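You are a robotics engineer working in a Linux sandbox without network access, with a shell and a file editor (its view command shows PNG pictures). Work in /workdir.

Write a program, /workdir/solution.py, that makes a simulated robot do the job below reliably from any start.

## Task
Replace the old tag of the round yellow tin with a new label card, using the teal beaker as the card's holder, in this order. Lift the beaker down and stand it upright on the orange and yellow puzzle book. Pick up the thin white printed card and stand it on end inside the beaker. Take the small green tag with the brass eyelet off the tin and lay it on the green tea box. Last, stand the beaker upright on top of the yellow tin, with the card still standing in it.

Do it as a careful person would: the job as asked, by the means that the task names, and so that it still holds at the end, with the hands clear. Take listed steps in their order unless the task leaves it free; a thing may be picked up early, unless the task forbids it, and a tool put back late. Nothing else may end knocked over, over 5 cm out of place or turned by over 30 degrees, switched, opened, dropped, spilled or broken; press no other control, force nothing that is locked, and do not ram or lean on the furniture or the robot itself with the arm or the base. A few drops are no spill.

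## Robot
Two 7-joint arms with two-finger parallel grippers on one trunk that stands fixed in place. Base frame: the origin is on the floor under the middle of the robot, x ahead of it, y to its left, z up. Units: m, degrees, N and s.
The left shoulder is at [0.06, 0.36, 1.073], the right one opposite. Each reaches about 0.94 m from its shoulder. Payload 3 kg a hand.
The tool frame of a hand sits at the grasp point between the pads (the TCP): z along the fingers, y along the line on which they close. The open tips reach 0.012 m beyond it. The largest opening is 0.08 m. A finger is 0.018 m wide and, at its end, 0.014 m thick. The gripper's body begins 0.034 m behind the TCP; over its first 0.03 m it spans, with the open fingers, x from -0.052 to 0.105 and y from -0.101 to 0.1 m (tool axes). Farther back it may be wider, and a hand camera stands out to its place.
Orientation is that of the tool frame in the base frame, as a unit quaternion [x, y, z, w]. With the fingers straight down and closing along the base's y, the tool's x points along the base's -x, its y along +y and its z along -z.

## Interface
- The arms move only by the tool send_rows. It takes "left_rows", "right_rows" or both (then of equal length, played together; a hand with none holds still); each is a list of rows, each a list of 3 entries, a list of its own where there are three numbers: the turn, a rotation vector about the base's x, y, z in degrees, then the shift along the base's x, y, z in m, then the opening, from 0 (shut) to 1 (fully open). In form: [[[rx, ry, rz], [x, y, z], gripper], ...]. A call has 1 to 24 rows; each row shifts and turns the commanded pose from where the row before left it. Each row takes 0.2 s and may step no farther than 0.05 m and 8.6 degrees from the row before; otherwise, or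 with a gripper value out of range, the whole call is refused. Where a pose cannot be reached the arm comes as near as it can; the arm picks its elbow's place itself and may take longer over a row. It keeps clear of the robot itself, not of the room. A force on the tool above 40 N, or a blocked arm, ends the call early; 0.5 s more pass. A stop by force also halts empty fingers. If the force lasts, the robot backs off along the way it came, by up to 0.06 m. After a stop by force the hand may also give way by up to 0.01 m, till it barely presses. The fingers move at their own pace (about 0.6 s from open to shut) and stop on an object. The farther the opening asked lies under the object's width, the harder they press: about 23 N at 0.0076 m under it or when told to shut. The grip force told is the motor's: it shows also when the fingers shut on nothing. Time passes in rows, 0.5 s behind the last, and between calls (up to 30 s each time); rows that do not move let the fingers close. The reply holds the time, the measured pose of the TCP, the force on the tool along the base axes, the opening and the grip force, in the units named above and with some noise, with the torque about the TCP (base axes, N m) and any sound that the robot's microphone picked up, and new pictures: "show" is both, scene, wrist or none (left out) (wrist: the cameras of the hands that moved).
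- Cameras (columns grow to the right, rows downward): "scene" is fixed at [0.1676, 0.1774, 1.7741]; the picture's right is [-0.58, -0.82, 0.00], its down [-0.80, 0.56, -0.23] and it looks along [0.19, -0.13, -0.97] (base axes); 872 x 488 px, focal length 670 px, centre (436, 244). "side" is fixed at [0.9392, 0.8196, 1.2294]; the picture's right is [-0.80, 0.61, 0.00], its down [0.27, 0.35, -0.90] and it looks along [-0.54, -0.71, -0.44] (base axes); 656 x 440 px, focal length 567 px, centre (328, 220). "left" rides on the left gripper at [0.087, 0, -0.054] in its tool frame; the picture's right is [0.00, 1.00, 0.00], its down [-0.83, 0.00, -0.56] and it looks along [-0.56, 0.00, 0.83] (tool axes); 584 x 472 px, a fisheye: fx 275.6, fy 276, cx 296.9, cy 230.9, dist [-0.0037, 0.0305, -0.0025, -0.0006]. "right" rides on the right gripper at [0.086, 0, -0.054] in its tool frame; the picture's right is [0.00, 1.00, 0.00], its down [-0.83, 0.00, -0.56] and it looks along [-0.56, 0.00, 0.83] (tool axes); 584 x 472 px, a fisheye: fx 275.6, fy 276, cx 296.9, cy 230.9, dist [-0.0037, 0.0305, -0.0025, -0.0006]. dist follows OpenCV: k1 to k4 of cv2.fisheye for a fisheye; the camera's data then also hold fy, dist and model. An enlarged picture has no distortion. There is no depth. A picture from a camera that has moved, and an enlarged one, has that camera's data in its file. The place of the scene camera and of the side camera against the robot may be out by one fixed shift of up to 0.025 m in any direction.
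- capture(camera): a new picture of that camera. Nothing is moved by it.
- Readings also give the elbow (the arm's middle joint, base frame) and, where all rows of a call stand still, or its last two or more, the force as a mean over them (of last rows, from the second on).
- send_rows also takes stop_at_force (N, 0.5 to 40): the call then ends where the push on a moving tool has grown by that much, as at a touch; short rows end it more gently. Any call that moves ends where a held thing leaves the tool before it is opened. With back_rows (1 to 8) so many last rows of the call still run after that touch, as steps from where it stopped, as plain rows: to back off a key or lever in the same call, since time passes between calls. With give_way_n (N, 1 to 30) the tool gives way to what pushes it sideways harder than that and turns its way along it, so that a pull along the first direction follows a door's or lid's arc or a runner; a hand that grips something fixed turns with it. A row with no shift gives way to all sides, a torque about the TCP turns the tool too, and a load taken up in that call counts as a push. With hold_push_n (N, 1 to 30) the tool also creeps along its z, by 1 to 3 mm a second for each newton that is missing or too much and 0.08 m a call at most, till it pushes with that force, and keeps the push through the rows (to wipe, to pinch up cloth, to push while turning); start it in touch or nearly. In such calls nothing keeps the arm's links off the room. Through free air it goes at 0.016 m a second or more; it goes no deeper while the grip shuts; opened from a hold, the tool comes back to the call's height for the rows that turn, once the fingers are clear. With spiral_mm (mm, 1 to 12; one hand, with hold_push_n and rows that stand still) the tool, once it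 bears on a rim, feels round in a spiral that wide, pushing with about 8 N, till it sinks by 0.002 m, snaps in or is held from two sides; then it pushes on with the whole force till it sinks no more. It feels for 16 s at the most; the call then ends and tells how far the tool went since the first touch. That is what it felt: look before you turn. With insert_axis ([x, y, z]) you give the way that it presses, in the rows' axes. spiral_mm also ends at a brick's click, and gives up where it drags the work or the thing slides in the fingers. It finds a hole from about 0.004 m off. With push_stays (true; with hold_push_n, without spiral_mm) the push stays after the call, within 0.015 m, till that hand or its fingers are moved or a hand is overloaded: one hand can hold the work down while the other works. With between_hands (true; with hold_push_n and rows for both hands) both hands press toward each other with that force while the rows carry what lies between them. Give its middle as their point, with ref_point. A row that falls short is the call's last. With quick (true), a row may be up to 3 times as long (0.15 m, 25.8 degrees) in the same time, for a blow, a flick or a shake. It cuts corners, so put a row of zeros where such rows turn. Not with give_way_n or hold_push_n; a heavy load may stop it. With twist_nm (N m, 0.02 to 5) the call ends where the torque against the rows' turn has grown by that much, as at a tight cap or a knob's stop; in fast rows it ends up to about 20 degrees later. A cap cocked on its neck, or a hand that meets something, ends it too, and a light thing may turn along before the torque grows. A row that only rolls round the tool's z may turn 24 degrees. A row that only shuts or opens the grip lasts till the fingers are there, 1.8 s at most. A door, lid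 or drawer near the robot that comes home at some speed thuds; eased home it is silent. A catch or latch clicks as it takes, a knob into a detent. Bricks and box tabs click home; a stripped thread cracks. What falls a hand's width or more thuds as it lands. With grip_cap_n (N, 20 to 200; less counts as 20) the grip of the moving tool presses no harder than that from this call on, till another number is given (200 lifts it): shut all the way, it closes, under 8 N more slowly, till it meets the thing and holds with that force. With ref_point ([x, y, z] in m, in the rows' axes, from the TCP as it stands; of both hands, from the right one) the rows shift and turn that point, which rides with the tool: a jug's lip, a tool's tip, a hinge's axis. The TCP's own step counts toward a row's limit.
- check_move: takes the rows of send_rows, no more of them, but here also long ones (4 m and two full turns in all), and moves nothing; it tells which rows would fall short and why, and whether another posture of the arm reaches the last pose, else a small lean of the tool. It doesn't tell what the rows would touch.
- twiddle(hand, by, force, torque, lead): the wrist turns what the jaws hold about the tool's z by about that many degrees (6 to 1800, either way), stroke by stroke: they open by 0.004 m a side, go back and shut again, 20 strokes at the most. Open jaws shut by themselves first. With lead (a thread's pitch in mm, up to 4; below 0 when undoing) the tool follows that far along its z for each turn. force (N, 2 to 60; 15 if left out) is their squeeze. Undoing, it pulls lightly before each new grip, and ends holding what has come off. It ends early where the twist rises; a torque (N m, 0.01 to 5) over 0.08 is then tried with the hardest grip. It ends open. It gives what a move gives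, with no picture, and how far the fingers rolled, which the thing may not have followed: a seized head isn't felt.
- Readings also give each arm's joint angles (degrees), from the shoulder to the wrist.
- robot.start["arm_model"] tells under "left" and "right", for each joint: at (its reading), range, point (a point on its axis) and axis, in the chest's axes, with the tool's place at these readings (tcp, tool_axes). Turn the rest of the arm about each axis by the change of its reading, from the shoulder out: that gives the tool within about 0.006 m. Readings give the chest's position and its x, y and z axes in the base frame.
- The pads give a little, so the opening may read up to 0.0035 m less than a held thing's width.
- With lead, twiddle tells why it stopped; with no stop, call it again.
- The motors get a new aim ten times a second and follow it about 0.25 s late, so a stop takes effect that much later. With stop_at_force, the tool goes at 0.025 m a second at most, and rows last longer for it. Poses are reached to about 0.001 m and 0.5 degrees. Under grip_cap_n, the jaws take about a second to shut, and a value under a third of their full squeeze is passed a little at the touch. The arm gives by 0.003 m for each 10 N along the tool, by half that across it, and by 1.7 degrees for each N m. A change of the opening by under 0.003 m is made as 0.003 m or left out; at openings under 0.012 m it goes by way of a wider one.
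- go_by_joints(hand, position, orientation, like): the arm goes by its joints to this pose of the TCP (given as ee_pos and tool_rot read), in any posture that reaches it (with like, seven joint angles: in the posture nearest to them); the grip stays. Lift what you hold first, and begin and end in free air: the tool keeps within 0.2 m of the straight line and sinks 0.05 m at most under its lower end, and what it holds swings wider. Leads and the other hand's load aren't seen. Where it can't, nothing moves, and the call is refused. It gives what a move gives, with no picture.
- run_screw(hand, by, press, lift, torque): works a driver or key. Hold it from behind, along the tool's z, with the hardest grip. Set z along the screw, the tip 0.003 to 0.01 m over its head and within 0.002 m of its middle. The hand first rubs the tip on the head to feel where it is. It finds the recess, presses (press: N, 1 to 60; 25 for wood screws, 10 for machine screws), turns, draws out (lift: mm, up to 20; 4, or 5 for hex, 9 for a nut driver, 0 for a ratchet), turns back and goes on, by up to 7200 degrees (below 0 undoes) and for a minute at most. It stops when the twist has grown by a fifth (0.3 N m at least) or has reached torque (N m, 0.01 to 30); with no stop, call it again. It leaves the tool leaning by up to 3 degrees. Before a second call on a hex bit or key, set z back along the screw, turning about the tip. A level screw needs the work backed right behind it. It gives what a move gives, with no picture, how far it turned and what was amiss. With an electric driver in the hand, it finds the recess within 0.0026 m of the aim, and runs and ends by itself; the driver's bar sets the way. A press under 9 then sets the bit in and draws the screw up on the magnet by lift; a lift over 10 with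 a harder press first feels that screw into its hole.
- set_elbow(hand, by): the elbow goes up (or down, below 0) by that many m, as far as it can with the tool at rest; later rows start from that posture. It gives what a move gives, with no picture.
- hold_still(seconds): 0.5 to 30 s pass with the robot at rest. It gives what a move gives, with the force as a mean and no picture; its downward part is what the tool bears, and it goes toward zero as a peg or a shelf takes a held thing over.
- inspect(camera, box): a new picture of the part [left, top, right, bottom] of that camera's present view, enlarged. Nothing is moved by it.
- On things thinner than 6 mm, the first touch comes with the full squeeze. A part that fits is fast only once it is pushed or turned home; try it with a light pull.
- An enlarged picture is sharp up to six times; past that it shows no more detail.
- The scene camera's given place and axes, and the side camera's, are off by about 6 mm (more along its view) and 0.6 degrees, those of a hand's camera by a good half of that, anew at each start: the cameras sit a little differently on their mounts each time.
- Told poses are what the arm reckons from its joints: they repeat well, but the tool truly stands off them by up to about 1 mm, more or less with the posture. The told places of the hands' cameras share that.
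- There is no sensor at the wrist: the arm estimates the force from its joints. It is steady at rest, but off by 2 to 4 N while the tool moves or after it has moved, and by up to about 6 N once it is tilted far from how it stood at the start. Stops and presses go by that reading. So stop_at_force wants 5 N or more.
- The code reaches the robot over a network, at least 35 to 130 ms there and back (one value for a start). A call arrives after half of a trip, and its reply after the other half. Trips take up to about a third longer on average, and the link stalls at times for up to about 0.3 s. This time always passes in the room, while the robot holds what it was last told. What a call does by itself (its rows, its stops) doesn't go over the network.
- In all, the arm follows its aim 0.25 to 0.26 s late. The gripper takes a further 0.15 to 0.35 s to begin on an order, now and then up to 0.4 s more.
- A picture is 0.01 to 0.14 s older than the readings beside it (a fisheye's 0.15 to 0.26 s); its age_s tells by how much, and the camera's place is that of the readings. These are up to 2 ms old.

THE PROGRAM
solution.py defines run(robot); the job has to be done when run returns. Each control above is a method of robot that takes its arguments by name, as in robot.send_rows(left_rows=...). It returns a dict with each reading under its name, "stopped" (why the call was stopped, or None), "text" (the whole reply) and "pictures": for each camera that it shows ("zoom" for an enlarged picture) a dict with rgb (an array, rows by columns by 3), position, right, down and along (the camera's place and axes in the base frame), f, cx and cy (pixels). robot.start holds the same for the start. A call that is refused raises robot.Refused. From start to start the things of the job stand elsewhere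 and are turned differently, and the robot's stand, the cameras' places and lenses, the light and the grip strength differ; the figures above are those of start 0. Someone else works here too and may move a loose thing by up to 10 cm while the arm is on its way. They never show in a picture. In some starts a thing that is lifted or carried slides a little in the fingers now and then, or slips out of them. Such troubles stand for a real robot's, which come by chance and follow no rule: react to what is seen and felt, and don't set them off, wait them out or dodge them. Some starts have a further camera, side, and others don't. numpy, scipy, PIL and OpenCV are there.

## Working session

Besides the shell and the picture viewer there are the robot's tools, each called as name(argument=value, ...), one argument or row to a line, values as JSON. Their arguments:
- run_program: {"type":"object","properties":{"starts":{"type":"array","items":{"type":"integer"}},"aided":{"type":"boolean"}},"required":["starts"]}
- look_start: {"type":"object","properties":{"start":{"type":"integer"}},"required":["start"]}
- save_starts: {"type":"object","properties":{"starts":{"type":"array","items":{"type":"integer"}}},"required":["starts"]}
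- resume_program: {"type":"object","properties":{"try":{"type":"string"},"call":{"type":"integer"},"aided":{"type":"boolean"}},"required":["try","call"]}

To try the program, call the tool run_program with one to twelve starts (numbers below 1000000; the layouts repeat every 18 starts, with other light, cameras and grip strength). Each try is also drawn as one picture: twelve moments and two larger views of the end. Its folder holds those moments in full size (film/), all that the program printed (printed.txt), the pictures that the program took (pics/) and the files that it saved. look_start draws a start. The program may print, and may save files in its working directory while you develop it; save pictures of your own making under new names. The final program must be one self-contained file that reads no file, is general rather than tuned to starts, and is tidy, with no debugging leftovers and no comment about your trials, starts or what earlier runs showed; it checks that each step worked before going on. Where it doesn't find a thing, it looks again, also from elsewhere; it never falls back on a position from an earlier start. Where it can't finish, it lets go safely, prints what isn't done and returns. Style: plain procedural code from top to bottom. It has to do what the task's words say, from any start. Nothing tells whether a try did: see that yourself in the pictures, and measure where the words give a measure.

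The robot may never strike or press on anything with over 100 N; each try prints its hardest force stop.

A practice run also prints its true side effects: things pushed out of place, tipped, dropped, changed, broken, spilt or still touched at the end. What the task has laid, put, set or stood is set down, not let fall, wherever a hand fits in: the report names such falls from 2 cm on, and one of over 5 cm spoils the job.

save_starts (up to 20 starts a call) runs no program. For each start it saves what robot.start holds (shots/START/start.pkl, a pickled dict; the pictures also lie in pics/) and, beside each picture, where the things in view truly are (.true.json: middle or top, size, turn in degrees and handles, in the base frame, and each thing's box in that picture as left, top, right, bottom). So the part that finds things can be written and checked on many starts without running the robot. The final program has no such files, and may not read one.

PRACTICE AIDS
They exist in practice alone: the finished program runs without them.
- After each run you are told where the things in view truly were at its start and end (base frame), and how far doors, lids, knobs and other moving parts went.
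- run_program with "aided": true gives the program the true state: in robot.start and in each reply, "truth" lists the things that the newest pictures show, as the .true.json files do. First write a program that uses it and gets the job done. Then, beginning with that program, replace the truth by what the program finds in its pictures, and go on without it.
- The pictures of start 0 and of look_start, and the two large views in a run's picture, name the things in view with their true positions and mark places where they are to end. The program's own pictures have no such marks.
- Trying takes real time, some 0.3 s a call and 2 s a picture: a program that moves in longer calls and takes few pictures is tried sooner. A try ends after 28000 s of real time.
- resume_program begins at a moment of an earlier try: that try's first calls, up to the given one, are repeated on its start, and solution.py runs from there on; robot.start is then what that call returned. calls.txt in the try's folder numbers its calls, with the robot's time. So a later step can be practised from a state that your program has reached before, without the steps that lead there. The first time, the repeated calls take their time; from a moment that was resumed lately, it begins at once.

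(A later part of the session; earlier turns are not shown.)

```bash
cd /workdir && cat src/p0_head.py && cat src/p2_move.py
```

```text
"""Re-label the yellow tin: beaker onto the book, card into the beaker, old tag
onto the tea box, beaker with the card onto the tin.

Everything is found with the two hand cameras, by fitting the known outline of
each thing to the edges of its colour. Lengths are in m, angles in degrees.
"""
from contextlib import suppress
from itertools import product

import cv2
import numpy as np
from scipy import ndimage, optimize
from scipy.spatial.transform import Rotation

STEPS = {
    "book": "stand the beaker on the puzzle book",
    "card": "stand the card in the beaker",
    "tag": "lay the tag on the tea box",
    "tin": "stand the beaker on the tin",
}
ROUNDS = 10  # how often the table is surveyed at the most
FOOTING = {"book": 0.04, "tin": 0.012}  # how far off their middles the beaker may stand
# To set a thing down: how far it may have slid in the fingers, how far beyond its place to feel for it, and by what steps.
LANDING = {"beaker": (0.036, 0.01, 0.002), "card": (0.004, 0.0, 0.001), "tag": (0.011, 0.0, 0.0008)}

UP = np.array([0.0, 0.0, 1.0])
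DOWN = np.diag([-1.0, 1.0, -1.0])
HANDS = ("left", "right")
SHOULDER = {"left": np.array([0.06, 0.36, 1.073]), "right": np.array([0.06, -0.36, 1.073])}
PARK = {"left": np.array([0.35, 0.5, 1.15]), "right": np.array([0.25, -0.62, 1.15])}
EASY_POSTURE = {"left": [-20, -45, 0, 146, 0, 79, -20], "right": [-50, -45, 0, 146, 0, 79, -50]}
SURVEY = [
    {"left": (np.array([0.35, 0.5, 1.2]), 0), "right": (np.array([0.35, -0.05, 1.2]), 0)},
    {"left": (np.array([0.65, 0.45, 1.2]), -15), "right": (np.array([0.62, -0.05, 1.2]), -15)},
    {"left": (np.array([0.35, 0.15, 1.2]), 0), "right": (np.array([0.3, -0.45, 1.2]), 0)},
]
WORKSPACE = np.array([[0.2, -0.7, 0.5], [1.0, 0.75, 0.95]])
MAP_CORNER, MAP_SIZE = np.array([0.0, -0.9]), (115, 180)
MAP_GRID = np.dstack([*np.indices(MAP_SIZE) * 0.01, np.zeros(MAP_SIZE)]) + [*MAP_CORNER, 0]
ROBOT_DECK = (0.18, 0.75)  # how far ahead and how high the robot's own stand reaches

state = {}


class Trouble(Exception):
    """A step did not go as planned; the scene has to be looked at afresh."""


# ---------------------------------------------------------------- geometry

def unit(vector):
    return vector / np.linalg.norm(vector, axis=-1, keepdims=True)


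def turn(axis, angle):
    return Rotation.from_euler(axis, angle, degrees=True).as_matrix()


def heading(vector):
    return np.degrees(np.arctan2(vector[1], vector[0]))


def direction(angle):
    return turn("z", angle)[:, 0]


def pointing(yaw, tilt=0.0):
    """Tool axes with the fingers down, then leaning by tilt toward the heading yaw."""
    return turn("z", yaw) @ turn("y", -tilt) @ DOWN


def righting(vector):
    """The least turn that makes a unit vector vertical."""
    return Rotation.align_vectors([UP], [vector])[0].as_matrix()


def wrap(angle, period=360):
    return (angle + period / 2) % period - period / 2


def lean(vector):
    """Angle between a unit vector and the vertical."""
    return np.degrees(np.arccos(np.clip(vector[2], -1, 1)))


def apart(a, b):
    """Horizontal distance."""
    return np.linalg.norm((a - b)[..., :2], axis=-1)


def block(length, width, height, x=0.0, z=0.0):
    return np.array([[x + i * length / 2, j * width / 2, z + k * height / 2]
                     for i in (-1, 1) for j in (-1, 1) for k in (-1, 1)])


def lathe(*profile):
    angles = np.linspace(0, 2 * np.pi, 48, endpoint=False)
    return np.array([[r * np.cos(a), r * np.sin(a), z] for r, z in profile for a in angles])


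EYELET_HEIGHT = 0.0127
EYELET = lathe((0.0107, 0.0015), (0.0068, EYELET_HEIGHT))
PLATE = block(0.0592, 0.0493, 0.002)

# Each thing is a list of convex parts round its middle, each with its colour.
PARTS = {
    "beaker": [(lathe((0.0288, -0.0495), (0.0348, 0.05)), "green")],
    "tin": [(lathe((0.0335, -0.025), (0.035, -0.023), (0.035, 0.023), (0.0335, 0.025)), "yellow")],
    "tea box": [(block(0.1, 0.065, 0.075), "green")],
    "tea box top": [(block(0.1, 0.065, 0.001, z=0.037), "deep green")],
    "book": [(block(0.13, 0.138, 0.002, 0.034, 0.003), "yellow"), (block(0.068, 0.138, 0.002, -0.065, 0.003), "orange")],
    "card": [(block(0.085, 0.055, 0.0008), "white")],
    "tag": [(EYELET, "brass"), (PLATE, "green")],
    "tag's back": [(PLATE, "dull green")],
    "eyelet": [(EYELET, "brass")],
}
ON_TABLE = {"book": 0.0045, "tin": 0.025, "tea box": 0.0375}  # how high their middles are
TAG_BASE = 0.0017  # from the middle of the tag's plate down to what it lies on
FLAT = [turn("z", yaw) for yaw in range(0, 180, 15)]
LYING = [turn("z", yaw) @ turn("y", 86.5) for yaw in range(0, 360, 20)]
TURNS = {
    "beaker": [np.eye(3)] + LYING,
    "tin": [np.eye(3)],
    "tea box": FLAT,
    "tea box top": FLAT,
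    "book": FLAT + [turn("z", 180) @ flat for flat in FLAT],
    "card": FLAT,
    "tag": FLAT,
    "tag's back": [flat @ DOWN for flat in FLAT],
    "eyelet": [np.eye(3)],
}


def height_map(skip=None):
    """The clutter, with the things of the job where they were last seen."""
    heights = state["clutter"].copy()
    for name, pose in state["places"].items():
        corners = corners_of(name, pose)
        under = footprint(corners)
        if name != skip:
            heights[under] = np.maximum(heights[under], corners[:, 2].max())
    return heights


def hand_points(opening=None):
    """Points on the underside of the hand in tool axes; with the fingers, if their opening is given."""
    body = np.mgrid[-0.05:0.051:0.02, -0.1:0.101:0.02, -0.064:-0.033:0.03].reshape(3, -1).T
    camera = np.mgrid[0.065:0.106:0.02, -0.04:0.041:0.02, -0.084:-0.033:0.05].reshape(3, -1).T
    parts = [body, camera, lathe((0.055, -0.1), (0.06, -0.16), (0.06, -0.22))[::4]]
    if opening is not None:
        parts.append([[x, side * (opening / 2 + y), z] for x in (-0.009, 0.009) for side in (-1, 1)
                      for y, z in ((0, 0.011), (0.014, 0.011), (0.027, -0.022))])
    return np.vstack(parts)


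def free_space(skip):
    """For each voxel over the map, how far off the nearest thing is; below zero inside things."""
    heights = height_map(skip)
    heights[~state["table top"] & (heights <= state["table"])] = 0.0
    solid = state["table"] + 0.01 * np.arange(-4.5, 40) < heights[..., None]
    return 0.01 * np.where(solid, 0.5 - ndimage.distance_transform_edt(solid), ndimage.distance_transform_edt(~solid) - 0.5)


def crowding(space, position, axes, opening=None):
    """A cost that grows as the hand comes near to things, and is prohibitive where it would run into them."""
    index = (hand_points(opening) @ axes.T + position - np.r_[MAP_CORNER, state["table"] - 0.045]) / 0.01
    room = ndimage.map_coordinates(space, index.T, order=1, mode="nearest")
    return 120 * max(0.0, 0.025 - room.min()) + 400 * np.maximum(0.0, -room).sum() + 100 * (room.min() < -0.014)


def clearing(skip, inset, costs):
    """The spot at least so far inside the table's edge that has the most room, less a cost for each cell."""
    top = state["table top"]
    bare = (height_map(skip) < state["table"] + 0.025) & ~footprint(corners_of("book", place_of("book")))
    room = 0.01 * ndimage.distance_transform_edt(~top | bare)
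    worth = np.where(0.01 * ndimage.distance_transform_edt(top) >= inset, np.minimum(room, 0.14) - costs, -np.inf)
    return MAP_GRID[np.unravel_index(worth.argmax(), MAP_SIZE)] + state["table"] * UP


def sliding_effort(name, goal):
    """For each cell, how hard it is to slide the thing from there to the goal with a hand on its top."""
    def overlap(heights, points):
        return np.maximum(0, heights[cells(MAP_GRID[:, :, None] + points)] - points[:, 2]).sum(axis=2)

    heights, levels = ndimage.maximum_filter(height_map(name), 3), corners_of(name, place_of(name))[:, 2]
    of_hand = np.min([overlap(heights - levels.max(), hand_points() @ pointing(yaw).T + 0.006 * UP)
                      for yaw in range(0, 360, 30)], axis=0)
    of_thing = overlap(np.where(state["table top"], heights - levels.min(), 0.03), lathe((0.025, 0.004), (0.05, 0.004))[::4])
    toll, effort = 0.01 + 200 * (of_hand + of_thing), np.full(MAP_SIZE, 1e9)
    effort[cells(goal)] = 0
    for _ in range(200):
        effort = np.minimum(effort, ndimage.grey_erosion(effort, structure=-np.hypot(*np.mgrid[-1:2, -1:2])) + toll)
    return effort


def downhill(effort, start, count):
    """So many steps from a point toward where the effort is zero."""
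    way, neighbours = [start], 0.01 * np.mgrid[-1:2, -1:2, :1].reshape(3, -1).T
    for _ in range(count):
        way.append(way[-1] + neighbours[effort[cells(way[-1] + neighbours)].argmin()])
    return np.array(way)


# ---------------------------------------------------------------- moving

def hand_pose(hand):
    readings = state["readings"]
    return np.array(readings[hand + "_ee_pos"]), Rotation.from_quat(readings[hand + "_tool_rot"]).as_matrix()


def opening_of(hand):
    return state["readings"][hand + "_opening"]


def holds(hand):
    return bool(state["held"]) and state["held"]["hand"] == hand


def other(hand):
    return HANDS[hand == "left"]


def azimuth(hand, point):
    return heading(point - SHOULDER[hand])


def stretch(hand, *points):
    """A cost for points that are awkwardly near to the shoulder or far from it."""
    return np.max([abs(apart(point, SHOULDER[hand]) - 0.58) for point in points], axis=0)


def row(hand, start, goal, share=1.0):
    spin = Rotation.from_matrix(goal[1] @ start[1].T).as_rotvec(degrees=True)
    return [(spin * share).tolist(), ((goal[0] - start[0]) * share).tolist(), state["grip"][hand]]


def still(hand, count):
    return [[[0, 0, 0], [0, 0, 0], state["grip"][hand]]] * count


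def rows_through(hand, poses, step):
    rows = []
    for start, goal in zip([hand_pose(hand)] + poses, poses):
        spin, shift, _ = row(hand, start, goal)
        count = int(np.ceil(max(np.linalg.norm(shift) / step, np.linalg.norm(spin) / 7, 0.5)))
        rows += [row(hand, start, goal, 1 / count)] * count
    return rows


def play(rows, **options):
    """Send each hand's rows; returns the last reply. Any stop but a touch that was asked for is trouble."""
    length = max(len(each) for each in rows.values())
    rows = {hand: each + still(hand, length - len(each)) for hand, each in rows.items()}
    for first in range(0, length, 24):
        batch = {hand + "_rows": each[first:first + 24] for hand, each in rows.items()}
        reply = state["robot"].send_rows(**batch, **options)
        state["readings"].update(reply)
        stopped, held = reply["stopped"] or "", state["held"]
        if held and ("left the tool" in stopped or opening_of(held["hand"]) < max(held["width"] - 0.006, 0.00025)):
            state["held"] = None
            raise Trouble(f"the {held['name']} is no longer in the fingers")
        if "stop_at_force" in options and "force" in stopped:
            break
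        if stopped:
            raise Trouble(stopped)
    return reply


def move(hand, position, axes=None, step=0.035, feel=None):
    """A straight move. With feel (N) it ends at a touch, and tells whether there was one."""
    goal = position, hand_pose(hand)[1] if axes is None else axes
    options = {"stop_at_force": feel} if feel else {}
    for _ in range(2):
        if play({hand: rows_through(hand, [goal], step)}, **options)["stopped"]:
            return True
        if is_at(hand, goal):
            return False
    raise Trouble(f"the {hand} hand cannot reach {np.round(position, 3)}")


def is_at(hand, pose):
    spin, shift, _ = row(hand, hand_pose(hand), pose)
    return np.linalg.norm(shift) < 0.005 and np.linalg.norm(spin) < 2.5


def shift_hand(hand, by, **options):
    return move(hand, hand_pose(hand)[0] + by, **options)


def route(hand, position, axes, bow):
    """A way to a pose that passes above everything, bowed sideways by so much; a load stays as low as it can.

    Returns a cost, which is low for a low way over the bare table, and the positions and axes.
    """
    start, start_axes = hand_pose(hand)
    points = hand_points(opening_of(hand))
    if holds(hand):
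        points = np.vstack([points, corners_of(state["held"]["name"], state["held"])])
    spin = Rotation.from_matrix(axes @ start_axes.T).as_rotvec()
    count = int(max(apart(start, position) / 0.013, np.degrees(np.linalg.norm(spin)) / 3.3) / 2 + 1) * 2
    shares = np.linspace(0, 1, count + 1)[:, None]
    spots = start + shares * (position - start) + bow * np.sin(np.pi * shares) * np.cross(UP, position - start)
    turns = Rotation.from_rotvec(shares * spin).as_matrix() @ start_axes
    heights = ndimage.maximum_filter(height_map(), 3)
    swept = points @ turns.transpose(0, 2, 1) + (spots * [1, 1, 0])[:, None]
    levels = ndimage.maximum_filter1d((heights[cells(swept)] - swept[..., 2]).max(axis=1), 5) + 0.025
    near_goal = apart(spots, position) < 0.17  # what stands at the goal may have been moved meanwhile
    levels = np.maximum(levels, near_goal * (position[2] - 0.02) if holds(hand) else spots[:, 2])
    levels[[0, -1]] = np.maximum(levels[[0, -1]], spots[[0, -1], 2])
    spots[:, 2] = (levels - 0.012 * count * abs(shares - shares.T)).max(axis=1)
    below = ndimage.maximum_filter(np.minimum(heights, state["table"] + 0.04), 5)
    brink = ~ndimage.binary_erosion(state["table top"], iterations=8)
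    return (spots[:, 2] + (below + 0.2 * brink)[cells(spots)]).mean() + 0.03 * abs(bow), spots, turns


def travel(hand, position, axes):
    bows = np.linspace(-0.24, 0.24, 13) if holds(hand) else [0.0]
    _, spots, turns = min((route(hand, position, axes, bow) for bow in bows), key=lambda way: way[0])
    if spots[0, 2] > hand_pose(hand)[0][2] + 0.002:
        move(hand, spots[0])
    play({hand: rows_through(hand, list(zip(spots[2::2], turns[2::2])), 0.04)})
    for goal in (spots[-1], position):
        if not is_at(hand, (goal, axes)):
            move(hand, goal, axes)


def reachable(hand, poses):
    path = [hand_pose(hand)] + poses
    try:
        reply = state["robot"].check_move(**{hand + "_rows": [row(hand, a, b) for a, b in zip(path, path[1:])]})
    except state["robot"].Refused:
        return False
    return "every row is in reach" in reply["text"]


def first_reachable(options, what, limit=25):
    """Of plans with a cost, a hand and poses, the cheapest that the arm can follow. One that has failed costs more."""
    for plan, failed in product(options, state["failed"]):
        grasps = zip(plan["poses"][1], failed["poses"][1])
        if plan["hand"] == failed["hand"] and all(np.allclose(*pair, atol=0.03) for pair in grasps):
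            plan["cost"] += 1.0
    for plan in sorted(options, key=lambda plan: plan["cost"])[:80]:
        if plan["cost"] < limit and reachable(plan["hand"], plan["poses"]):
            state["plans"].append(plan)
            return plan
    raise Trouble(f"no hand can get at the {what}")


def change_posture(hand, position, axes, like):
    with suppress(state["robot"].Refused):
        state["readings"].update(state["robot"].go_by_joints(
            hand=hand, position=position.tolist(), orientation=Rotation.from_matrix(axes).as_quat().tolist(), like=like))


def flip_wrist(hand):
    """Bend the wrist the other way, with the tool a little higher."""
    *arm, roll, bend, spin = state["readings"][hand + "_joint angles"]
    shift_hand(hand, 0.04 * UP)
    change_posture(hand, *hand_pose(hand), [*arm, wrap(roll + 180), -bend, wrap(spin + 180)])


def park(*hands):
    """Raise each hand, and bring it out of the way in an easy posture; it opens with its next move."""
    for hand in hands:
        for share in (0.0, 0.25, 0.5, 1.0):
            position, axes = hand_pose(hand)
            if is_at(hand, (PARK[hand], DOWN)):
                break
            inward = max(0.0, apart(position, SHOULDER[hand]) - 0.7) * direction(azimuth(hand, position))
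            above = np.r_[position[:2] - inward[:2], max(position[2], 1.02)]
            if share or position[2] < 1.0:
                play({hand: rows_through(hand, [(above, axes), (above + share * (PARK[hand] - above), axes)], 0.04)})
            change_posture(hand, PARK[hand], DOWN, EASY_POSTURE[hand])
        if not is_at(hand, (PARK[hand], DOWN)):
            move(hand, PARK[hand], DOWN)
        state["grip"][hand] = 1.0


def set_grip(hand, opening):
    """Returns how far the fingers stand apart afterwards."""
    state["grip"][hand] = opening / 0.08
    play({hand: still(hand, 1)})
    return opening_of(hand)


def in_hand(hand, pose, position, axes):
    """A thing's pose in tool axes, if the hand takes it at this position."""
    return {"hand": hand, "from": (position, axes),
            "axes": axes.T @ pose["axes"], "middle": (pose["middle"] - position) @ axes}


def take_hold(hand, name):
    held = in_hand(hand, state["places"].pop(name), *hand_pose(hand))
    state["held"] = {**held, "name": name, "width": opening_of(hand)}


def let_go(opening):
    held, state["held"] = state["held"], None
    position, axes = hand_pose(held["hand"])
    state["places"][held["name"]] = {"axes": axes @ held["axes"], "middle": position + axes @ held["middle"]}
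    set_grip(held["hand"], opening)


def feel_down(hand, position, axes, beyond, step):
    """Go down to a touch that is expected at this position, or so far beyond; returns how high above it the hand ends.

    The force reading drifts, so an early touch counts only if the hand then gets no lower.
    """
    last = np.inf
    while move(hand, position - beyond * UP, axes, step=step, feel=6):
        height = hand_pose(hand)[0][2] - position[2]
        if height < 0.003 or last - height < 0.0015:
            break
        last = height
    return hand_pose(hand)[0][2] - position[2]


def set_down(hand, position, axes):
    """Lower the load to where the hand would be at this position; tells whether it has come to rest there.

    A load that touches down much too early has slid in the fingers, and is noted as hanging that much lower.
    """
    held = state["held"]
    slack, beyond, step = LANDING[held["name"]]
    move(hand, position + (slack + 0.003) * UP, axes, step=0.012)
    height = feel_down(hand, position, axes, beyond, step)
    if 0.011 < height < slack:
        held["middle"] = held["middle"] - height * UP @ axes
    return -0.007 < height < min(slack, 0.011)


def slide(hand, name, poses):
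    """Press the fingertips on a thing at the first of these poses of theirs, and draw them through the others."""
    spot, axes = poses[0]
    travel(hand, spot + 0.045 * UP, axes)
    if abs(feel_down(hand, spot + 0.012 * UP, axes, 0.01, 0.002)) > 0.007:
        raise Trouble(f"the fingertips did not meet the {name}")
    play({hand: still(hand, 6)}, hold_push_n=8)
    start = hand_pose(hand)[0]
    with suppress(Trouble):
        play({hand: rows_through(hand, [(point - spot + start, axes) for point, axes in poses[1:]], 0.007)})
    state["places"][name]["middle"] = place_of(name)["middle"] + (hand_pose(hand)[0] - start) * [1, 1, 0]
    shift_hand(hand, 0.05 * UP)


def put_down(position, axes):
    """Put the held thing down with the hand at this pose, or else on whatever is under it, and let go."""
    hand, width, rests = state["held"]["hand"], state["held"]["width"], False
    with suppress(Trouble):
        travel(hand, position + 0.03 * UP, axes)
        rests = set_down(hand, position, axes)
    if state["held"] and not rests:
        with suppress(Trouble):
            move(hand, np.r_[hand_pose(hand)[0][:2], state["table"]], step=0.004, feel=6)
    if state["held"]:
        let_go(min(0.08, width + 0.02))


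# ---------------------------------------------------------------- looking

def without(view, corners):
    """The view, less the part that this body hides."""
    free = view["colours"]["free"] * ~ndimage.maximum_filter(silhouette(view, corners), 13)
    return {**view, "colours": {**view["colours"], "free": free}}


def past_load(view):
    return without(view, corners_of(state["held"]["name"], state["held"]) @ view["tool"].T + view["tcp"])


def look(hand):
    return develop(raw_view(play({hand: still(hand, 3)}, show="wrist"), hand))


def around(middle, reach, height):
    return np.array([middle - [reach, reach, height], middle + [reach, reach, height]])


def locate(name, views, level=None):
    """Find a thing again in close views, near where it was last seen; tells whether it has stayed there.

    Where the level of its middle is known, only its place on that level is looked for.
    """
    last = place_of(name)
    if name == "tag" and upright(last) and lies_on_tea_box(0.06):
        locate("tea box", views)
        find_tag_on_tea_box(views, 0.6)
    else:
        model = {"tea box": "tea box top", "tag": "tag" if upright(last) else "tag's back"}.get(name, name)
        turns = ([np.eye(3)] if upright(last) else LYING) if name == "beaker" else None
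        box = around(last["middle"], 0.12, 0.02) if level is None else around(np.r_[last["middle"][:2], level], 0.12, 0.0)
        pose = search(model, views[-1:], box, turns, last=last)
        if not pose or pose["score"] < 0.45:
            raise Trouble(f"the {name} is not where it was")
        if len(views) > 1 and likeness(model, views[:1], pose["axes"], pose["middle"][None], 0.005)[0] > 0.45:
            pose = max((fit(model, views, guess["axes"], guess["middle"], level is not None) for guess in (pose, last)),
                       key=lambda fitted: fitted["score"])
        state["places"][name] = pose
    return apart(place_of(name)["middle"], last["middle"]) < 0.02


def locate_beaker(views):
    """As locate; a beaker on the book or the tin mirrors their colour, so its level is taken from them."""
    levels = [top_of(support)[2] + 0.0495 for support in FOOTING if stands_on(support, 0.06)]
    return locate("beaker", views, levels[0] if levels else None)


def survey_views(round_number):
    """Pictures of the whole table from high up, from new places each round."""
    aside = np.array([(0, 0, 0), (0, 0.04, -0.04), (-0.04, -0.05, 0)][round_number % 3])
    views = []
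    park(*HANDS)
    for stop in SURVEY:
        play({hand: rows_through(hand, [(position + aside, pointing(0, tilt))], 0.04)
              for hand, (position, tilt) in stop.items()})
        reply = play({hand: still(hand, 3) for hand in HANDS}, show="wrist")
        views += [raw_view(reply, hand) for hand in HANDS]
    park(*HANDS)
    return views


def slab(low, high):
    """The part of the workspace between two heights."""
    return np.array([[*WORKSPACE[0, :2], low], [*WORKSPACE[1, :2], high]])


def calibrate(views):
    """Learn the hand cameras' true places and colours, and the table's height, from the survey's pictures."""
    def learn(turns):
        for hand in HANDS:
            own = [view for view in views if view["hand"] == hand]
            own[0]["axes"] = turns[hand].T @ own[0]["told axes"]
            state["cameras"][hand] = {"turn": turns[hand], "shift": camera_shift(own), "cast": colour_cast(own)}
        for view in views:
            develop(view)

    learn({hand: np.eye(3) for hand in HANDS})
    book = search("book", views, WORKSPACE, TURNS["book"][::2])
    if not book or book["score"] < 0.4:
        raise Trouble("the book is not to be seen")
    card = search("card", views, slab(book["middle"][2], book["middle"][2] + 0.2))
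    learn(camera_turns(views, {"book": book, "card": card} if card and card["score"] > 0.7 else {"book": book}))
    state["table"] = fit("book", views, book["axes"], book["middle"])["middle"][2] - ON_TABLE["book"]
    state["clutter"] = np.full(MAP_SIZE, state["table"])


def survey(round_number):
    """Find all things of the job anew, and map what stands round them."""
    views = survey_views(round_number)
    if state["table"] is None:
        calibrate(views)
    views, table, places = [develop(view) for view in views], state["table"], {}

    def find(name, low, high, least, turns=None, taken=()):
        spheres = [(places[each]["middle"], radius) for each, radius in taken if each in places]
        pose = search(name, views, slab(low, high), turns, spheres, state["places"].get(name) if name in ON_TABLE else None)
        if pose and pose["score"] > max(least, places.get(name, {"score": 0})["score"]):
            places[name] = pose

    for name, height in ON_TABLE.items():
        find(name, table + height, table + height, 0.4, taken=[("book", 0.1)])
    find("beaker", table + 0.04, table + 0.14, 0.45, [np.eye(3)], [("tea box", 0.055)])
    find("beaker", table + 0.02, table + 0.05, 0.5, LYING, [("tea box", 0.06)])
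    find("card", table - 0.005, table + 0.2, 0.8)
    find("tag", table - 0.005, table + 0.1, 0.6, taken=[("tea box", 0.065)])
    state["places"] = places
    if "tag" not in places and "tea box" in places:
        find_tag_on_tea_box(views, 0.4)
    if "tag" not in places and "tag" not in state["done"]:
        find("tag's back", table + 0.005, table + 0.1, 0.55, taken=[("beaker", 0.05)])
        if "tag's back" in places:
            places["tag"] = places.pop("tag's back")
    clutter, state["table top"] = carve(views, table, places.get("book"))
    clutter = np.where(state["clutter"] > table + 0.02, np.minimum(clutter, state["clutter"]), clutter)
    for name, pose in places.items():
        corners = corners_of(name, pose)
        near = footprint(corners, 2 if name in ("book", "tea box", "beaker") else 1)
        clutter[near] = np.minimum(clutter[near], state["clutter"][near] if name != "card" else corners[:, 2].min())
        if name == "card" and pose["middle"][2] > table + 0.03:
            state["stand"] = corners
    if state["stand"] is not None:
        clutter[footprint(state["stand"])] = state["stand"][:, 2].min()
    state["clutter"] = clutter


def find_tag_on_tea_box(views, least):
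    """Green on green, the tag shows by its eyelet alone."""
    eyelet = search("eyelet", views, around(top_of("tea box") + TAG_BASE * UP, 0.05, 0.0))
    state["places"].pop("tag", None)
    if eyelet and eyelet["score"] > least:
        state["places"]["tag"] = eyelet


def place_of(name):
    if name not in state["places"]:
        raise Trouble(f"the {name} is not to be seen")
    return state["places"][name]


def top_of(name):
    pose = place_of(name)
    return np.r_[pose["middle"][:2], corners_of(name, pose)[:, 2].max()]


def upright(pose):
    return lean(pose["axes"][:, 2]) < 45


def rests_on(name, height, support, within):
    """Is the thing's middle that high above the support's top, and within that distance of its middle?"""
    if name not in state["places"] or support not in state["places"]:
        return False
    middle, top = place_of(name)["middle"], top_of(support)
    return abs(middle[2] - height - top[2]) < 0.015 and apart(middle, top) < within


def stands_on(support, within):
    return rests_on("beaker", 0.05, support, within) and upright(place_of("beaker"))


def tag_height(axes):
    """How high the middle of the tag's plate is above what it lies on."""
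    return TAG_BASE if axes[2, 2] > 0 else EYELET_HEIGHT


def lies_on_tea_box(within):
    return "tag" in state["places"] and rests_on("tag", tag_height(place_of("tag")["axes"]), "tea box", within)
```

```bash
cd /workdir && sed -n 1,420p src/p3_steps.py
```

```text
# ---------------------------------------------------------------- the beaker

def beaker_grasp(beaker, hand, swing, tilt, roll=0, along=0.037):
    """The hand's pose with the pads just under the rim and room left for the card, and the way out from there."""
    axis = beaker["axes"][:, 2]
    if upright(beaker):
        axes = righting(axis).T @ pointing(azimuth(hand, beaker["middle"]) + swing, tilt)
        grasp = beaker["middle"] + (0.037 if "card" in state["done"] else 0.033) * axis
        return (grasp, axes, axis) if tilt <= 30 else (grasp - 0.006 * axes[:, 2], axes, -axes[:, 2])
    axes = Rotation.from_rotvec(roll * axis, degrees=True).as_matrix() @ pointing(heading(axis) + swing, tilt)
    return beaker["middle"] + along * axis - 0.003 * axes[:, 2], axes, -axes[:, 2]


def pose_to_stand_beaker(held, spot, swing):
    """The hand's pose that has the held beaker upright with its foot on the spot."""
    axis = held["axes"][:, 2]
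    axes = pointing(azimuth(held["hand"], spot) + swing, lean(axis * [1, 1, -1]) * -np.sign(axis[0]))
    axes = righting(axes @ axis) @ axes
    return spot + 0.05 * UP - axes @ held["middle"], axes


def pose_to_lay_beaker(held, spot, swing):
    """The hand's pose that has the held beaker lying on the spot, its mouth turned by swing from the shoulder."""
    axes = held["from"][1]
    axes = turn("z", azimuth(held["hand"], spot) + 180 + swing - heading(axes @ held["axes"][:, 2])) @ axes
    return spot + 0.032 * UP - axes @ held["middle"], axes


def best_beaker_move(ways, pose_at, spots, limit=25):
    """Each way is a cost, a grip and a swing at the goal; each hand has its spot to bring the beaker to."""
    beaker, space, options = place_of("beaker"), free_space("beaker"), []
    for (cost, grip, swing), hand in product(ways, HANDS):
        grasp, axes, out = beaker_grasp(beaker, hand, *grip)
        goal, goal_axes = pose_at(in_hand(hand, beaker, grasp, axes), spots[hand], swing)
        options.append({
            "hand": hand, "grip": grip, "swing": swing, "spot": spots[hand], "pose at": pose_at,
            "poses": [(grasp + 0.15 * out, axes), (grasp, axes),
                      (goal + 0.05 * UP, goal_axes), (goal - 0.01 * UP, goal_axes)],
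            "cost": cost + stretch(hand, grasp, goal) + crowding(space, goal, goal_axes)
            + max(crowding(space, grasp + back * out, axes, opening=0.08) for back in (0, 0.03, 0.06))})
    return first_reachable(options, "beaker", limit)


def plan_beaker_move(support):
    """A way to stand the beaker on the support, or in the open if none is given.

    If it lies so that no hand can right it with ease, a way to lay it in the open.
    """
    clearings = {hand: clearing("beaker", 0.15, 0.2 * stretch(hand, MAP_GRID)) for hand in HANDS}
    spots = dict.fromkeys(HANDS, top_of(support)) if support else clearings
    if upright(place_of("beaker")):
        grips = product((0, 30, -30, 60, -60, 90, -90), (20, 30, 8, 45, 55))
        ways = [(abs(swing) / 40 + abs(tilt - 20) / 10, (swing, tilt), 0) for swing, tilt in grips]
        return best_beaker_move(ways, pose_to_stand_beaker, spots)
    with suppress(Trouble):
        grips = product(((0, -45), (0, -35), (180, 30), (180, 15)), (0, 14, -14))
        ways = [(abs(roll) / 25 + abs(aside) / 100 + (45 - abs(tilt)) / 50, (swing, tilt, roll), swing + aside)
                for ((swing, tilt), roll), aside in product(grips, (0, 45, -45, 80, -80))]
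        in_the_open = any(apart(place_of("beaker")["middle"], spot) < 0.05 for spot in clearings.values())
        return best_beaker_move(ways, pose_to_stand_beaker, spots, 25 if in_the_open else 12)
    grips = product((0, 180), (-35, -20, 0, 20), (0, 12, -12, 22, -22), (0.03, 0.0, -0.03))
    ways = [(abs(grip[2]) / 25 + abs(swing) / 90, grip, swing) for grip, swing in product(grips, (0, 90, -90, 180))]
    return best_beaker_move(ways, pose_to_lay_beaker, clearings)


def plan_beaker_stroke(goal):
    """A stroke of the fingertips over the lying beaker: lengthwise it slides with them, sideways it rolls half as far."""
    beaker, space, options = place_of("beaker"), free_space("beaker"), []
    middle, across = beaker["middle"], unit(np.cross(UP, beaker["axes"][:, 2]))
    way = downhill(sliding_effort("beaker", goal), middle, 4)[-1] - middle
    way *= 0.02 / max(0.02, abs(way @ across))
    roll = (way @ across) * across
    for hand, swing, tilt in product(HANDS, range(-180, 180, 20), (0, 12, 24, 36)):
        axes = pointing(azimuth(hand, middle) + swing, tilt)
        tip = 0.012 * (axes[:, 2] + UP) + 0.009 * np.sign(tilt) * axes[:, 0]
        spots = middle + 0.032 * UP - tip + np.array([-roll / 2, way + roll / 2])
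        options.append({
            "hand": hand, "way": [(spot, axes) for spot in spots],
            "poses": [(spots[0] + 0.15 * UP, axes)] + [(spot + 0.004 * UP, axes) for spot in spots],
            "cost": abs(swing) / 200 + tilt / 40 + stretch(hand, middle)
            + max(crowding(space, spot + 0.012 * UP, axes) for spot in spots)})
    return first_reachable(options, "beaker")


def beaker_is_hemmed_in():
    """Does it lie where a wide open hand would not get down round it?"""
    beaker, space = place_of("beaker"), free_space("beaker")
    grasps = [beaker_grasp(beaker, "left", swing, 0, along=0.0)[:2] for swing in (0, 180)]
    return not upright(beaker) and min(crowding(space, *grasp, opening=0.1) for grasp in grasps) > 3


def free_fallen_beaker():
    """Draw a beaker that lies close to other things toward the open, till a hand has room."""
    goal = clearing("beaker", 0.15, 0.1 * apart(MAP_GRID, place_of("beaker")["middle"]))
    for _ in range(12):
        if not beaker_is_hemmed_in() or apart(place_of("beaker")["middle"], goal) < 0.02:
            break
        plan = plan_beaker_stroke(goal)
        hand = plan["hand"]
        park(other(hand))
        set_grip(hand, 0)
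        slide(hand, "beaker", plan["way"])
        shift_hand(hand, 0.05 * UP)
        locate_beaker([look(hand)])


def pick_beaker(support):
    """Returns the plan for the move."""
    for _ in range(4):
        plan = plan_beaker_move(support)
        hand, views = plan["hand"], []
        park(other(hand))
        set_grip(hand, 0.08)
        for back, go in ((0.15, travel), (0.045, move)):
            grasp, axes, out = beaker_grasp(place_of("beaker"), hand, *plan["grip"])
            go(hand, grasp + back * out, axes)
            views.append(look(hand))
            if not locate_beaker(views):
                break
        else:
            break
    else:
        raise Trouble("the beaker does not stay where it is")
    grasp, axes, out = beaker_grasp(place_of("beaker"), hand, *plan["grip"])
    move(hand, grasp + 0.045 * out, axes)
    if move(hand, grasp, axes, step=0.004, feel=8) and (hand_pose(hand)[0] - grasp) @ out > 0.004:
        raise Trouble("the hand met something on its way to the beaker")
    if not 0.052 < set_grip(hand, 0) < 0.075:
        raise Trouble("the fingers did not close on the beaker")
    take_hold(hand, "beaker")
    return plan


def beaker_has_slid(view, support):
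    """Does the picture show that it has slid or swung in the fingers? If so, note how it hangs now."""
    doubt = 0.3 if support == "book" else 0.1  # over the book it mirrors the colours, which blurs its outline
    held, tcp, tool = state["held"], view["tcp"], view["tool"]
    guesses = [(swung @ held["axes"], tcp + swung @ (held["middle"] - drop * UP @ tool))
               for drop in (0, 0.015, 0.03) for swung in tool @ turn("y", [[0], [14], [-14], [28], [-28]])]
    seen = max((fit("beaker", [view], *guess, hanging=True) for guess in guesses), key=lambda pose: pose["score"])
    as_taken = likeness("beaker", [view], guesses[0][0], guesses[0][1][None], 0.002)[0]
    now = in_hand(held["hand"], seen, tcp, tool)
    foot_shift = now["middle"] - held["middle"] - 0.05 * (now["axes"] - held["axes"])[:, 2]
    if seen["score"] < max(0.65, as_taken + doubt) or np.linalg.norm(foot_shift) < 0.008:
        return False
    held.update(axes=now["axes"], middle=now["middle"])
    return True


def put_beaker_aside(plan):
    put_down(*plan["pose at"](state["held"], plan["spot"], plan["swing"]))
    raise Trouble("the beaker had to be put in the open first")


def stand_beaker_on(support):
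    plan = pick_beaker(support)
    hand = plan["hand"]
    if plan["pose at"] is pose_to_lay_beaker:
        put_beaker_aside(plan)
    for _ in range(6):
        position, axes = pose_to_stand_beaker(state["held"], top_of(support), plan["swing"])
        travel(hand, position + 0.05 * UP, axes)
        view, leaning = look(hand), lean(-axes[:, 2])
        if beaker_has_slid(view, support):
            continue
        if leaning > 35 or locate(support, [past_load(view)]):  # a hand that leans so far cannot see the support
            position, axes = pose_to_stand_beaker(state["held"], top_of(support), plan["swing"])
            if set_down(hand, position, axes):
                break
    else:
        raise Trouble(f"the beaker found no footing on the {support}")
    let_go(0.08)
    shift_hand(hand, 0.14 * UP)
    if leaning > 25:
        move(hand, top_of("beaker") + 0.125 * UP, pointing(azimuth(hand, position), 20))
    view = look(hand)
    locate_beaker([view])
    with suppress(Trouble):
        locate(support, [without(view, corners_of("beaker", place_of("beaker")))], place_of(support)["middle"][2])
    if not stands_on(support, FOOTING[support]):
        raise Trouble(f"the beaker does not stand well on the {support}")
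    if "card" in state["done"]:
        card_in_beaker(view)


# ---------------------------------------------------------------- the card

def level_hand(along, side):
    """Tool axes with the fingers along a level direction, closing up and down."""
    return np.column_stack([np.cross(side * UP, along), side * UP, along])


def pose_over_card(hand):
    middle = place_of("card")["middle"]
    yaw = azimuth(hand, middle)
    return middle + 0.15 * UP + 0.03 * direction(yaw), pointing(yaw)


def look_down_on_card(hand):
    park(other(hand))
    travel(hand, *pose_over_card(hand))
    return look(hand)


def slide_card_toward(hand, goal):
    """Slide the card a stretch further over the table, round what is in the way."""
    card, space, options = place_of("card"), free_space("card"), []
    way = downhill(sliding_effort("card", goal), card["middle"], 8)[::2]
    for swing, offset in product(range(-180, 180, 15), product((0, -0.028, 0.028), (0, -0.014, 0.014), [0])):
        axes, spots = pointing(azimuth(hand, way[0]) + swing), way + card["axes"] @ offset
        options.append({
            "hand": hand, "way": [(spot, axes) for spot in spots],
            "poses": [(spots[0] + 0.15 * UP, axes)] + [(spot + 0.004 * UP, axes) for spot in spots],
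            "cost": abs(swing) / 200 + 20 * np.linalg.norm(offset)
            + max(crowding(space, spot + 0.005 * UP, axes) for spot in spots)})
    plan = first_reachable(options, "card")
    set_grip(hand, 0)
    slide(hand, "card", plan["way"])


def slide_card_over_edge():
    """A card that lies flat cannot be pinched: slide it till its end sticks out over a side edge of the table."""
    top = state["table top"]
    to_side = 0.01 * np.minimum(top.cumsum(axis=1), top[:, ::-1].cumsum(axis=1)[:, ::-1])
    goal = clearing("card", 0.08, 2 * abs(to_side - 0.09) + 0.2 * abs(MAP_GRID[..., 0] - 0.36))
    outward = direction(90 * np.sign(goal[1]))
    for _ in range(20):
        far_hand = HANDS[int(place_of("card")["middle"][1] > 0)]
        park(far_hand)
        options = [{"hand": hand, "poses": [pose_over_card(hand)] * 2, "cost": 0.5 * (hand == far_hand)} for hand in HANDS]
        hand = first_reachable(options, "card")["hand"]
        view = look_down_on_card(hand)
        if apart(place_of("card")["middle"], goal) > 0.08:
            locate("card", [view])
            slide_card_toward(hand, goal)
            continue
        locate("card", [view], state["table"])
        middle, askew = place_of("card")["middle"], wrap(heading(place_of("card")["axes"][:, 0]) - 90, 180)
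        state["perch"] = table_edge(view, middle, outward) - 0.03 * outward
        if abs(askew) < 8 and (middle - state["perch"]) @ outward > 0.001:
            return park(hand)
        set_grip(hand, 0.04)
        slide(hand, "card", [(middle, pointing(askew)), (middle, DOWN), (state["perch"] + 0.01 * outward, DOWN)])
    raise Trouble("the card does not slide to the table's edge")


def free_fallen_card():
    """Take the beaker away from a card that lies by it or may lean on it, and bring a card that lies flat to an edge."""
    card = state["places"].get("card")
    state["card missed"] = 0 if card else state["card missed"] + 1
    fallen = card and card["middle"][2] < state["table"] + 0.1
    if "book" in state["done"]:
        if state["card missed"] in (2, 3) or fallen and apart(card["middle"], top_of("beaker")) < 0.1:
            put_beaker_aside(pick_beaker(None))
    if fallen:
        slide_card_over_edge()


def pinch_card_end(card, hand, axes, overhang):
    """Pinch the end that sticks out, draw the card further out, and take it again deep between the pads."""
    along = axes[:, 2]
    grasp = card["middle"] - 0.0465 * along + 0.0005 * UP
    draw = np.clip(0.0305 - overhang, 0.0, 0.018)
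    move(hand, grasp - 0.025 * along, axes)
    if draw > 0.003:
        move(hand, grasp, axes, step=0.008)
        set_grip(hand, 0)
        move(hand, grasp + 0.002 * UP, axes)
        move(hand, grasp + 0.002 * UP - draw * along, axes, step=0.006)
        grasp, card["middle"] = grasp - draw * along, card["middle"] - draw * along
        move(hand, grasp, axes)
        set_grip(hand, 0.02)
    move(hand, grasp + 0.018 * along, axes, step=0.008)
    set_grip(hand, 0)


def pick_card():
    for _ in range(4):
        card, space, rim = place_of("card"), free_space("card"), top_of("beaker")
        options = []
        for hand, end, side in product(HANDS, (1, -1), (1, -1)):
            along = end * unit(card["axes"][:, 0] * [1, 1, 0])
            axes, grasp = level_hand(along, side), card["middle"] - 0.0465 * along
            above = pointing(azimuth(hand, card["middle"]))
            options.append({
                "hand": hand, "axes": axes, "above": above,
                "poses": [(card["middle"] + 0.15 * UP, above), (grasp - 0.03 * along + 0.17 * UP, axes),
                          (grasp - 0.03 * along, axes), (grasp, axes), (grasp + 0.12 * UP, axes),
                          (rim + 0.09 * UP, pointing(azimuth(hand, rim)))],
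                "cost": Rotation.from_matrix(axes @ above.T).magnitude() + apart(rim, SHOULDER[hand])
                + crowding(space, grasp - 0.03 * along, axes)})
        plan = first_reachable(options, "card")
        hand = plan["hand"]
        set_grip(hand, 0.02)
        far = look_down_on_card(hand)
        if not locate("card", [far]):
            continue
        card = place_of("card")
        along = unit(card["axes"][:, 0] * [1, 1, 0]) * np.sign(card["axes"][:, 0] @ plan["axes"][:, 2])
        axes = level_hand(along, np.sign(plan["axes"][2, 1]))
        ready = card["middle"] - 0.0765 * along
        move(hand, ready + 0.17 * UP, axes)
        if not reachable(hand, [(ready, axes), (ready + 0.03 * along, axes)]):
            flip_wrist(hand)
        move(hand, ready + 0.04 * UP, axes)
        near = look(hand)
        card = fit("card", [far, near], card["axes"], card["middle"])
        if likeness("card", [near], card["axes"], card["middle"][None], 0.002)[0] > 0.5:
            break
        shift_hand(hand, 0.13 * UP)
    else:
        raise Trouble("the card does not stay where it is")
    state["places"]["card"] = card
    if state["perch"] is None or apart(card["middle"], state["perch"]) > 0.03:
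        state["perch"] = card["middle"]
    pinch_card_end(card, hand, axes, 0.0125 + (state["perch"] - card["middle"]) @ along)
    take_hold(hand, "card")
    shift_hand(hand, 0.02 * UP, step=0.01)
    travel(hand, card["middle"] + 0.13 * UP, plan["above"])


def lower_card_into_beaker():
    """The other hand's camera looks on from the side, to tell how the card sits in the fingers."""
    hand = state["held"]["hand"]
    helper = other(hand)
    facing = -65 if helper == "left" else 90
    for _ in range(5):
        rim = top_of("beaker")
        axes = pointing(azimuth(hand, rim) + wrap(facing + 90 - azimuth(hand, rim), 180))
        travel(hand, rim + 0.1 * UP, axes)
        if not locate_beaker([past_load(look(hand))]):
            park(helper)
            continue
        middle, rim = place_of("beaker")["middle"], top_of("beaker")
        travel(helper, rim - 0.27 * direction(facing) + 0.17 * UP, pointing(facing, 25))
        beside = look(helper)
        error = middle - fit("beaker", [beside], np.eye(3), middle, keep_level=True)["middle"]
        sight = unit(middle - beside["eye"])
        if np.linalg.norm(error) > 0.015:
            continue
        beside["eye"] = beside["eye"] + error - sight * (error @ sight)
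        card = card_in_fingers(beside, *hand_pose(hand))
        if card["score"] < 0.78:  # not seen well: go by how it was taken
            card = {"axes": np.eye(3), "middle": state["held"]["middle"]}
        axes = righting(-axes @ card["axes"][:, 2]) @ axes
        position = rim + (0.0425 - 0.073) * UP - axes @ card["middle"]
        move(hand, position + 0.083 * UP, axes)
        if not move(hand, position, axes, step=0.005, feel=5) or hand_pose(hand)[0][2] < position[2] + 0.015:
            break
    else:
        raise Trouble("the card does not go into the beaker")


def pinch_card_in_beaker():
    """A card that has fallen into the beaker is taken by its upper edge, to be stood down properly."""
    hand = min(HANDS, key=lambda hand: stretch(hand, top_of("beaker")))
    yaw = natural = azimuth(hand, top_of("beaker"))
    park(other(hand))
    set_grip(hand, 0.012)
    for height in (0.14, 0.1):
        travel(hand, top_of("beaker") + height * UP, pointing(yaw))
        edge = card_in_beaker(look(hand))
        yaw = natural + wrap(edge["yaw"] - natural, 180)
    grasp = np.r_[edge["middle"][:2], top_of("beaker")[2] - 0.003]
    move(hand, grasp + 0.035 * UP, pointing(yaw))
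    move(hand, grasp, step=0.002, feel=5)
    set_grip(hand, 0)
    state["places"]["card"] = {"middle": grasp - 0.04 * UP, "axes": pointing(yaw) @ turn("y", 90) @ turn("x", 90)}
    take_hold(hand, "card")
    shift_hand(hand, 0.012 * UP, step=0.004)
    shift_hand(hand, -0.011 * UP, step=0.002, feel=5)


def card_in_beaker(view):
    """The upper edge of the card in the beaker."""
    locate_beaker([view])
    edge = card_top_edge([view], place_of("beaker"))
    if edge["score"] < 1.2:
        state["done"].discard("card")
        raise Trouble("the card is not to be seen in the beaker")
    return edge


def put_card_in_beaker():
    if "card" in state["places"]:
        pick_card()
        lower_card_into_beaker()
    else:
        pinch_card_in_beaker()
    hand = state["held"]["hand"]
    let_go(0.008)
    del state["places"]["card"]
    shift_hand(hand, 0.04 * UP, step=0.01)
    shift_hand(hand, 0.1 * UP)
    card_in_beaker(look(hand))


# ---------------------------------------------------------------- the tag

def tag_grasp(yaw, tilt):
    """The hand's pose on the eyelet, or on two edges of a tag that has fallen on its eyelet."""
    tag = place_of("tag")
    axes = pointing(yaw if upright(tag) else yaw + wrap(heading(tag["axes"][:, 0]) - yaw, 90), tilt)
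    tips_below = 0.012 * abs(axes[2, 2]) + 0.009 * abs(axes[2, 0])
    return tag["middle"] + (tips_below + (0.0032 if upright(tag) else -0.009)) * UP, axes


def pose_to_lay_tag(held):
    """The hand's pose that has the held tag flat on the middle of the tea box, squared with it."""
    top, axes = top_of("tea box"), held["from"][1]
    axes = turn("z", azimuth(held["hand"], top) - heading(axes[:, 1]) + 90) @ axes
    axes = turn("z", wrap(heading(place_of("tea box")["axes"][:, 0]) - heading(axes @ held["axes"][:, 0]), 90)) @ axes
    return top + (tag_height(axes @ held["axes"]) + 0.0015) * UP - axes @ held["middle"], axes


def plan_tag_move():
    tag, space, options = place_of("tag"), free_space("tag"), []
    for hand, tilt, swing in product(HANDS, (0, 6, 11, -12, -24, -36), range(-180, 180, 15 if upright(tag) else 90)):
```

```bash
cd /workdir && sed -n 400,546p src/p3_steps.py
```

```text
# ---------------------------------------------------------------- the tag

def tag_grasp(yaw, tilt):
    """The hand's pose on the eyelet, or on two edges of a tag that has fallen on its eyelet."""
    tag = place_of("tag")
    axes = pointing(yaw if upright(tag) else yaw + wrap(heading(tag["axes"][:, 0]) - yaw, 90), tilt)
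    tips_below = 0.012 * abs(axes[2, 2]) + 0.009 * abs(axes[2, 0])
    return tag["middle"] + (tips_below + (0.0032 if upright(tag) else -0.009)) * UP, axes


def pose_to_lay_tag(held):
    """The hand's pose that has the held tag flat on the middle of the tea box, squared with it."""
    top, axes = top_of("tea box"), held["from"][1]
    axes = turn("z", azimuth(held["hand"], top) - heading(axes[:, 1]) + 90) @ axes
    axes = turn("z", wrap(heading(place_of("tea box")["axes"][:, 0]) - heading(axes @ held["axes"][:, 0]), 90)) @ axes
    return top + (tag_height(axes @ held["axes"]) + 0.0015) * UP - axes @ held["middle"], axes


def plan_tag_move():
    tag, space, options = place_of("tag"), free_space("tag"), []
    for hand, tilt, swing in product(HANDS, (0, 6, 11, -12, -24, -36), range(-180, 180, 15 if upright(tag) else 90)):
        grip = azimuth(hand, tag["middle"]) + swing, tilt
        grasp, axes = tag_grasp(*grip)
        goal, goal_axes = pose_to_lay_tag(in_hand(hand, tag, grasp, axes))
        options.append({
            "hand": hand, "grip": grip,
            "poses": [(grasp - 0.13 * axes[:, 2], axes), (grasp, axes),
                      (goal - 0.08 * goal_axes[:, 2], goal_axes), (goal - 0.01 * UP, goal_axes)],
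            "cost": abs(tilt) / 10 + abs(swing) / 60 + crowding(space, grasp, axes) + stretch(hand, grasp, goal)})
    return first_reachable(options, "tag")


def pick_tag(opening):
    for _ in range(4):
        plan = plan_tag_move()
        hand, views = plan["hand"], []
        park(other(hand))
        set_grip(hand, opening)
        for back, go in ((0.13, travel), (0.035, move)):
            grasp, axes = tag_grasp(*plan["grip"])
            go(hand, grasp - back * axes[:, 2], axes)
            views.append(look(hand))
            if not locate("tag", views):
                break
        else:
            break
    else:
        raise Trouble("the tag does not stay where it is")
    grasp, axes = tag_grasp(*plan["grip"])
    move(hand, grasp - 0.018 * axes[:, 2], axes)
    if move(hand, grasp, axes, step=0.002, feel=6) and hand_pose(hand)[0][2] > grasp[2] + 0.004:
        raise Trouble("the hand met something on its way down to the tag")
    narrowest, widest = (0.008, 0.018) if upright(place_of("tag")) else (0.044, 0.063)
    if not narrowest < set_grip(hand, 0) < widest:
        raise Trouble("the fingers did not close on the tag")
    take_hold(hand, "tag")


def lay_tag_on_tea_box():
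    face_up = upright(place_of("tag"))
    opening = 0.032 if face_up else 0.074
    pick_tag(opening)
    held, hand = state["held"], state["held"]["hand"]
    for _ in range(4):
        position, axes = pose_to_lay_tag(held)
        travel(hand, position - 0.05 * axes[:, 2] + 0.02 * direction(azimuth(hand, position)), axes)
        if locate("tea box", [past_load(look(hand))]) and set_down(hand, *pose_to_lay_tag(held)):
            break
    else:
        raise Trouble("the tag found no footing on the tea box")
    let_go(opening)
    shift_hand(hand, -0.1 * axes[:, 2])
    if face_up:
        find_tag_on_tea_box([look(hand)], 0.6)
    else:
        locate("tag", [look(hand)])
    if not lies_on_tea_box(0.02):
        raise Trouble("the tag does not lie on the tea box")


# ---------------------------------------------------------------- the job

def back_off():
    """After trouble: put back what is held, and bring both hands out from among the things."""
    if state["held"]:
        put_down(*state["held"]["from"])
    for hand in HANDS:
        position, axes = hand_pose(hand)
        if position[2] < 0.95:
            set_grip(hand, min(0.08, opening_of(hand) + 0.012))
            back = position - 0.035 * axes[:, 2] * (abs(axes[2, 2]) < 0.5)
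            play({hand: rows_through(hand, [(back, axes), (back + 0.08 * UP, axes)], 0.035)})


def review():
    """Take back the steps that the survey shows to be undone."""
    done, places = state["done"], state["places"]
    if "card" in places:
        done -= {"card", "tin"}
    if "tag" in places and not lies_on_tea_box(0.03):
        done -= {"tag"}
    if "beaker" in places and not stands_on("tin", 0.03):
        done -= {"tin"}
    if "beaker" in places and "card" not in done and not stands_on("book", 0.06):
        done -= {"book", "tin"}


def run(robot):
    state.clear()
    state.update({
        "robot": robot, "readings": dict(robot.start), "grip": {hand: 1.0 for hand in HANDS}, "cameras": {},
        "table": None, "clutter": None, "stand": None, "perch": None, "card missed": 0,
        "places": {}, "held": None, "done": set(), "plans": [], "failed": [],
    })
    done = state["done"]
    for round_number in range(ROUNDS):
        try:
            back_off()
            survey(round_number)
            review()
            if len(done) == len(STEPS):
                break
            with suppress(Trouble):  # a beaker that cannot be drawn out may still be grasped where it lies
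                free_fallen_beaker()
            back_off()
            if "card" not in done:
                free_fallen_card()
            for step in STEPS:
                if step not in done:
                    if step == "card":
                        put_card_in_beaker()
                    elif step == "tag":
                        lay_tag_on_tea_box()
                    else:
                        stand_beaker_on(step)
                    done.add(step)
                    park(*HANDS)
        except (Trouble, robot.Refused) as trouble:
            print("Trouble:", trouble)
            state["failed"] += state["plans"][-1:]
            state["plans"].clear()
    with suppress(Trouble, robot.Refused):
        back_off()
        park(*HANDS)
    for step, words in STEPS.items():
        if step not in done:
            print("Not done:", words)
```

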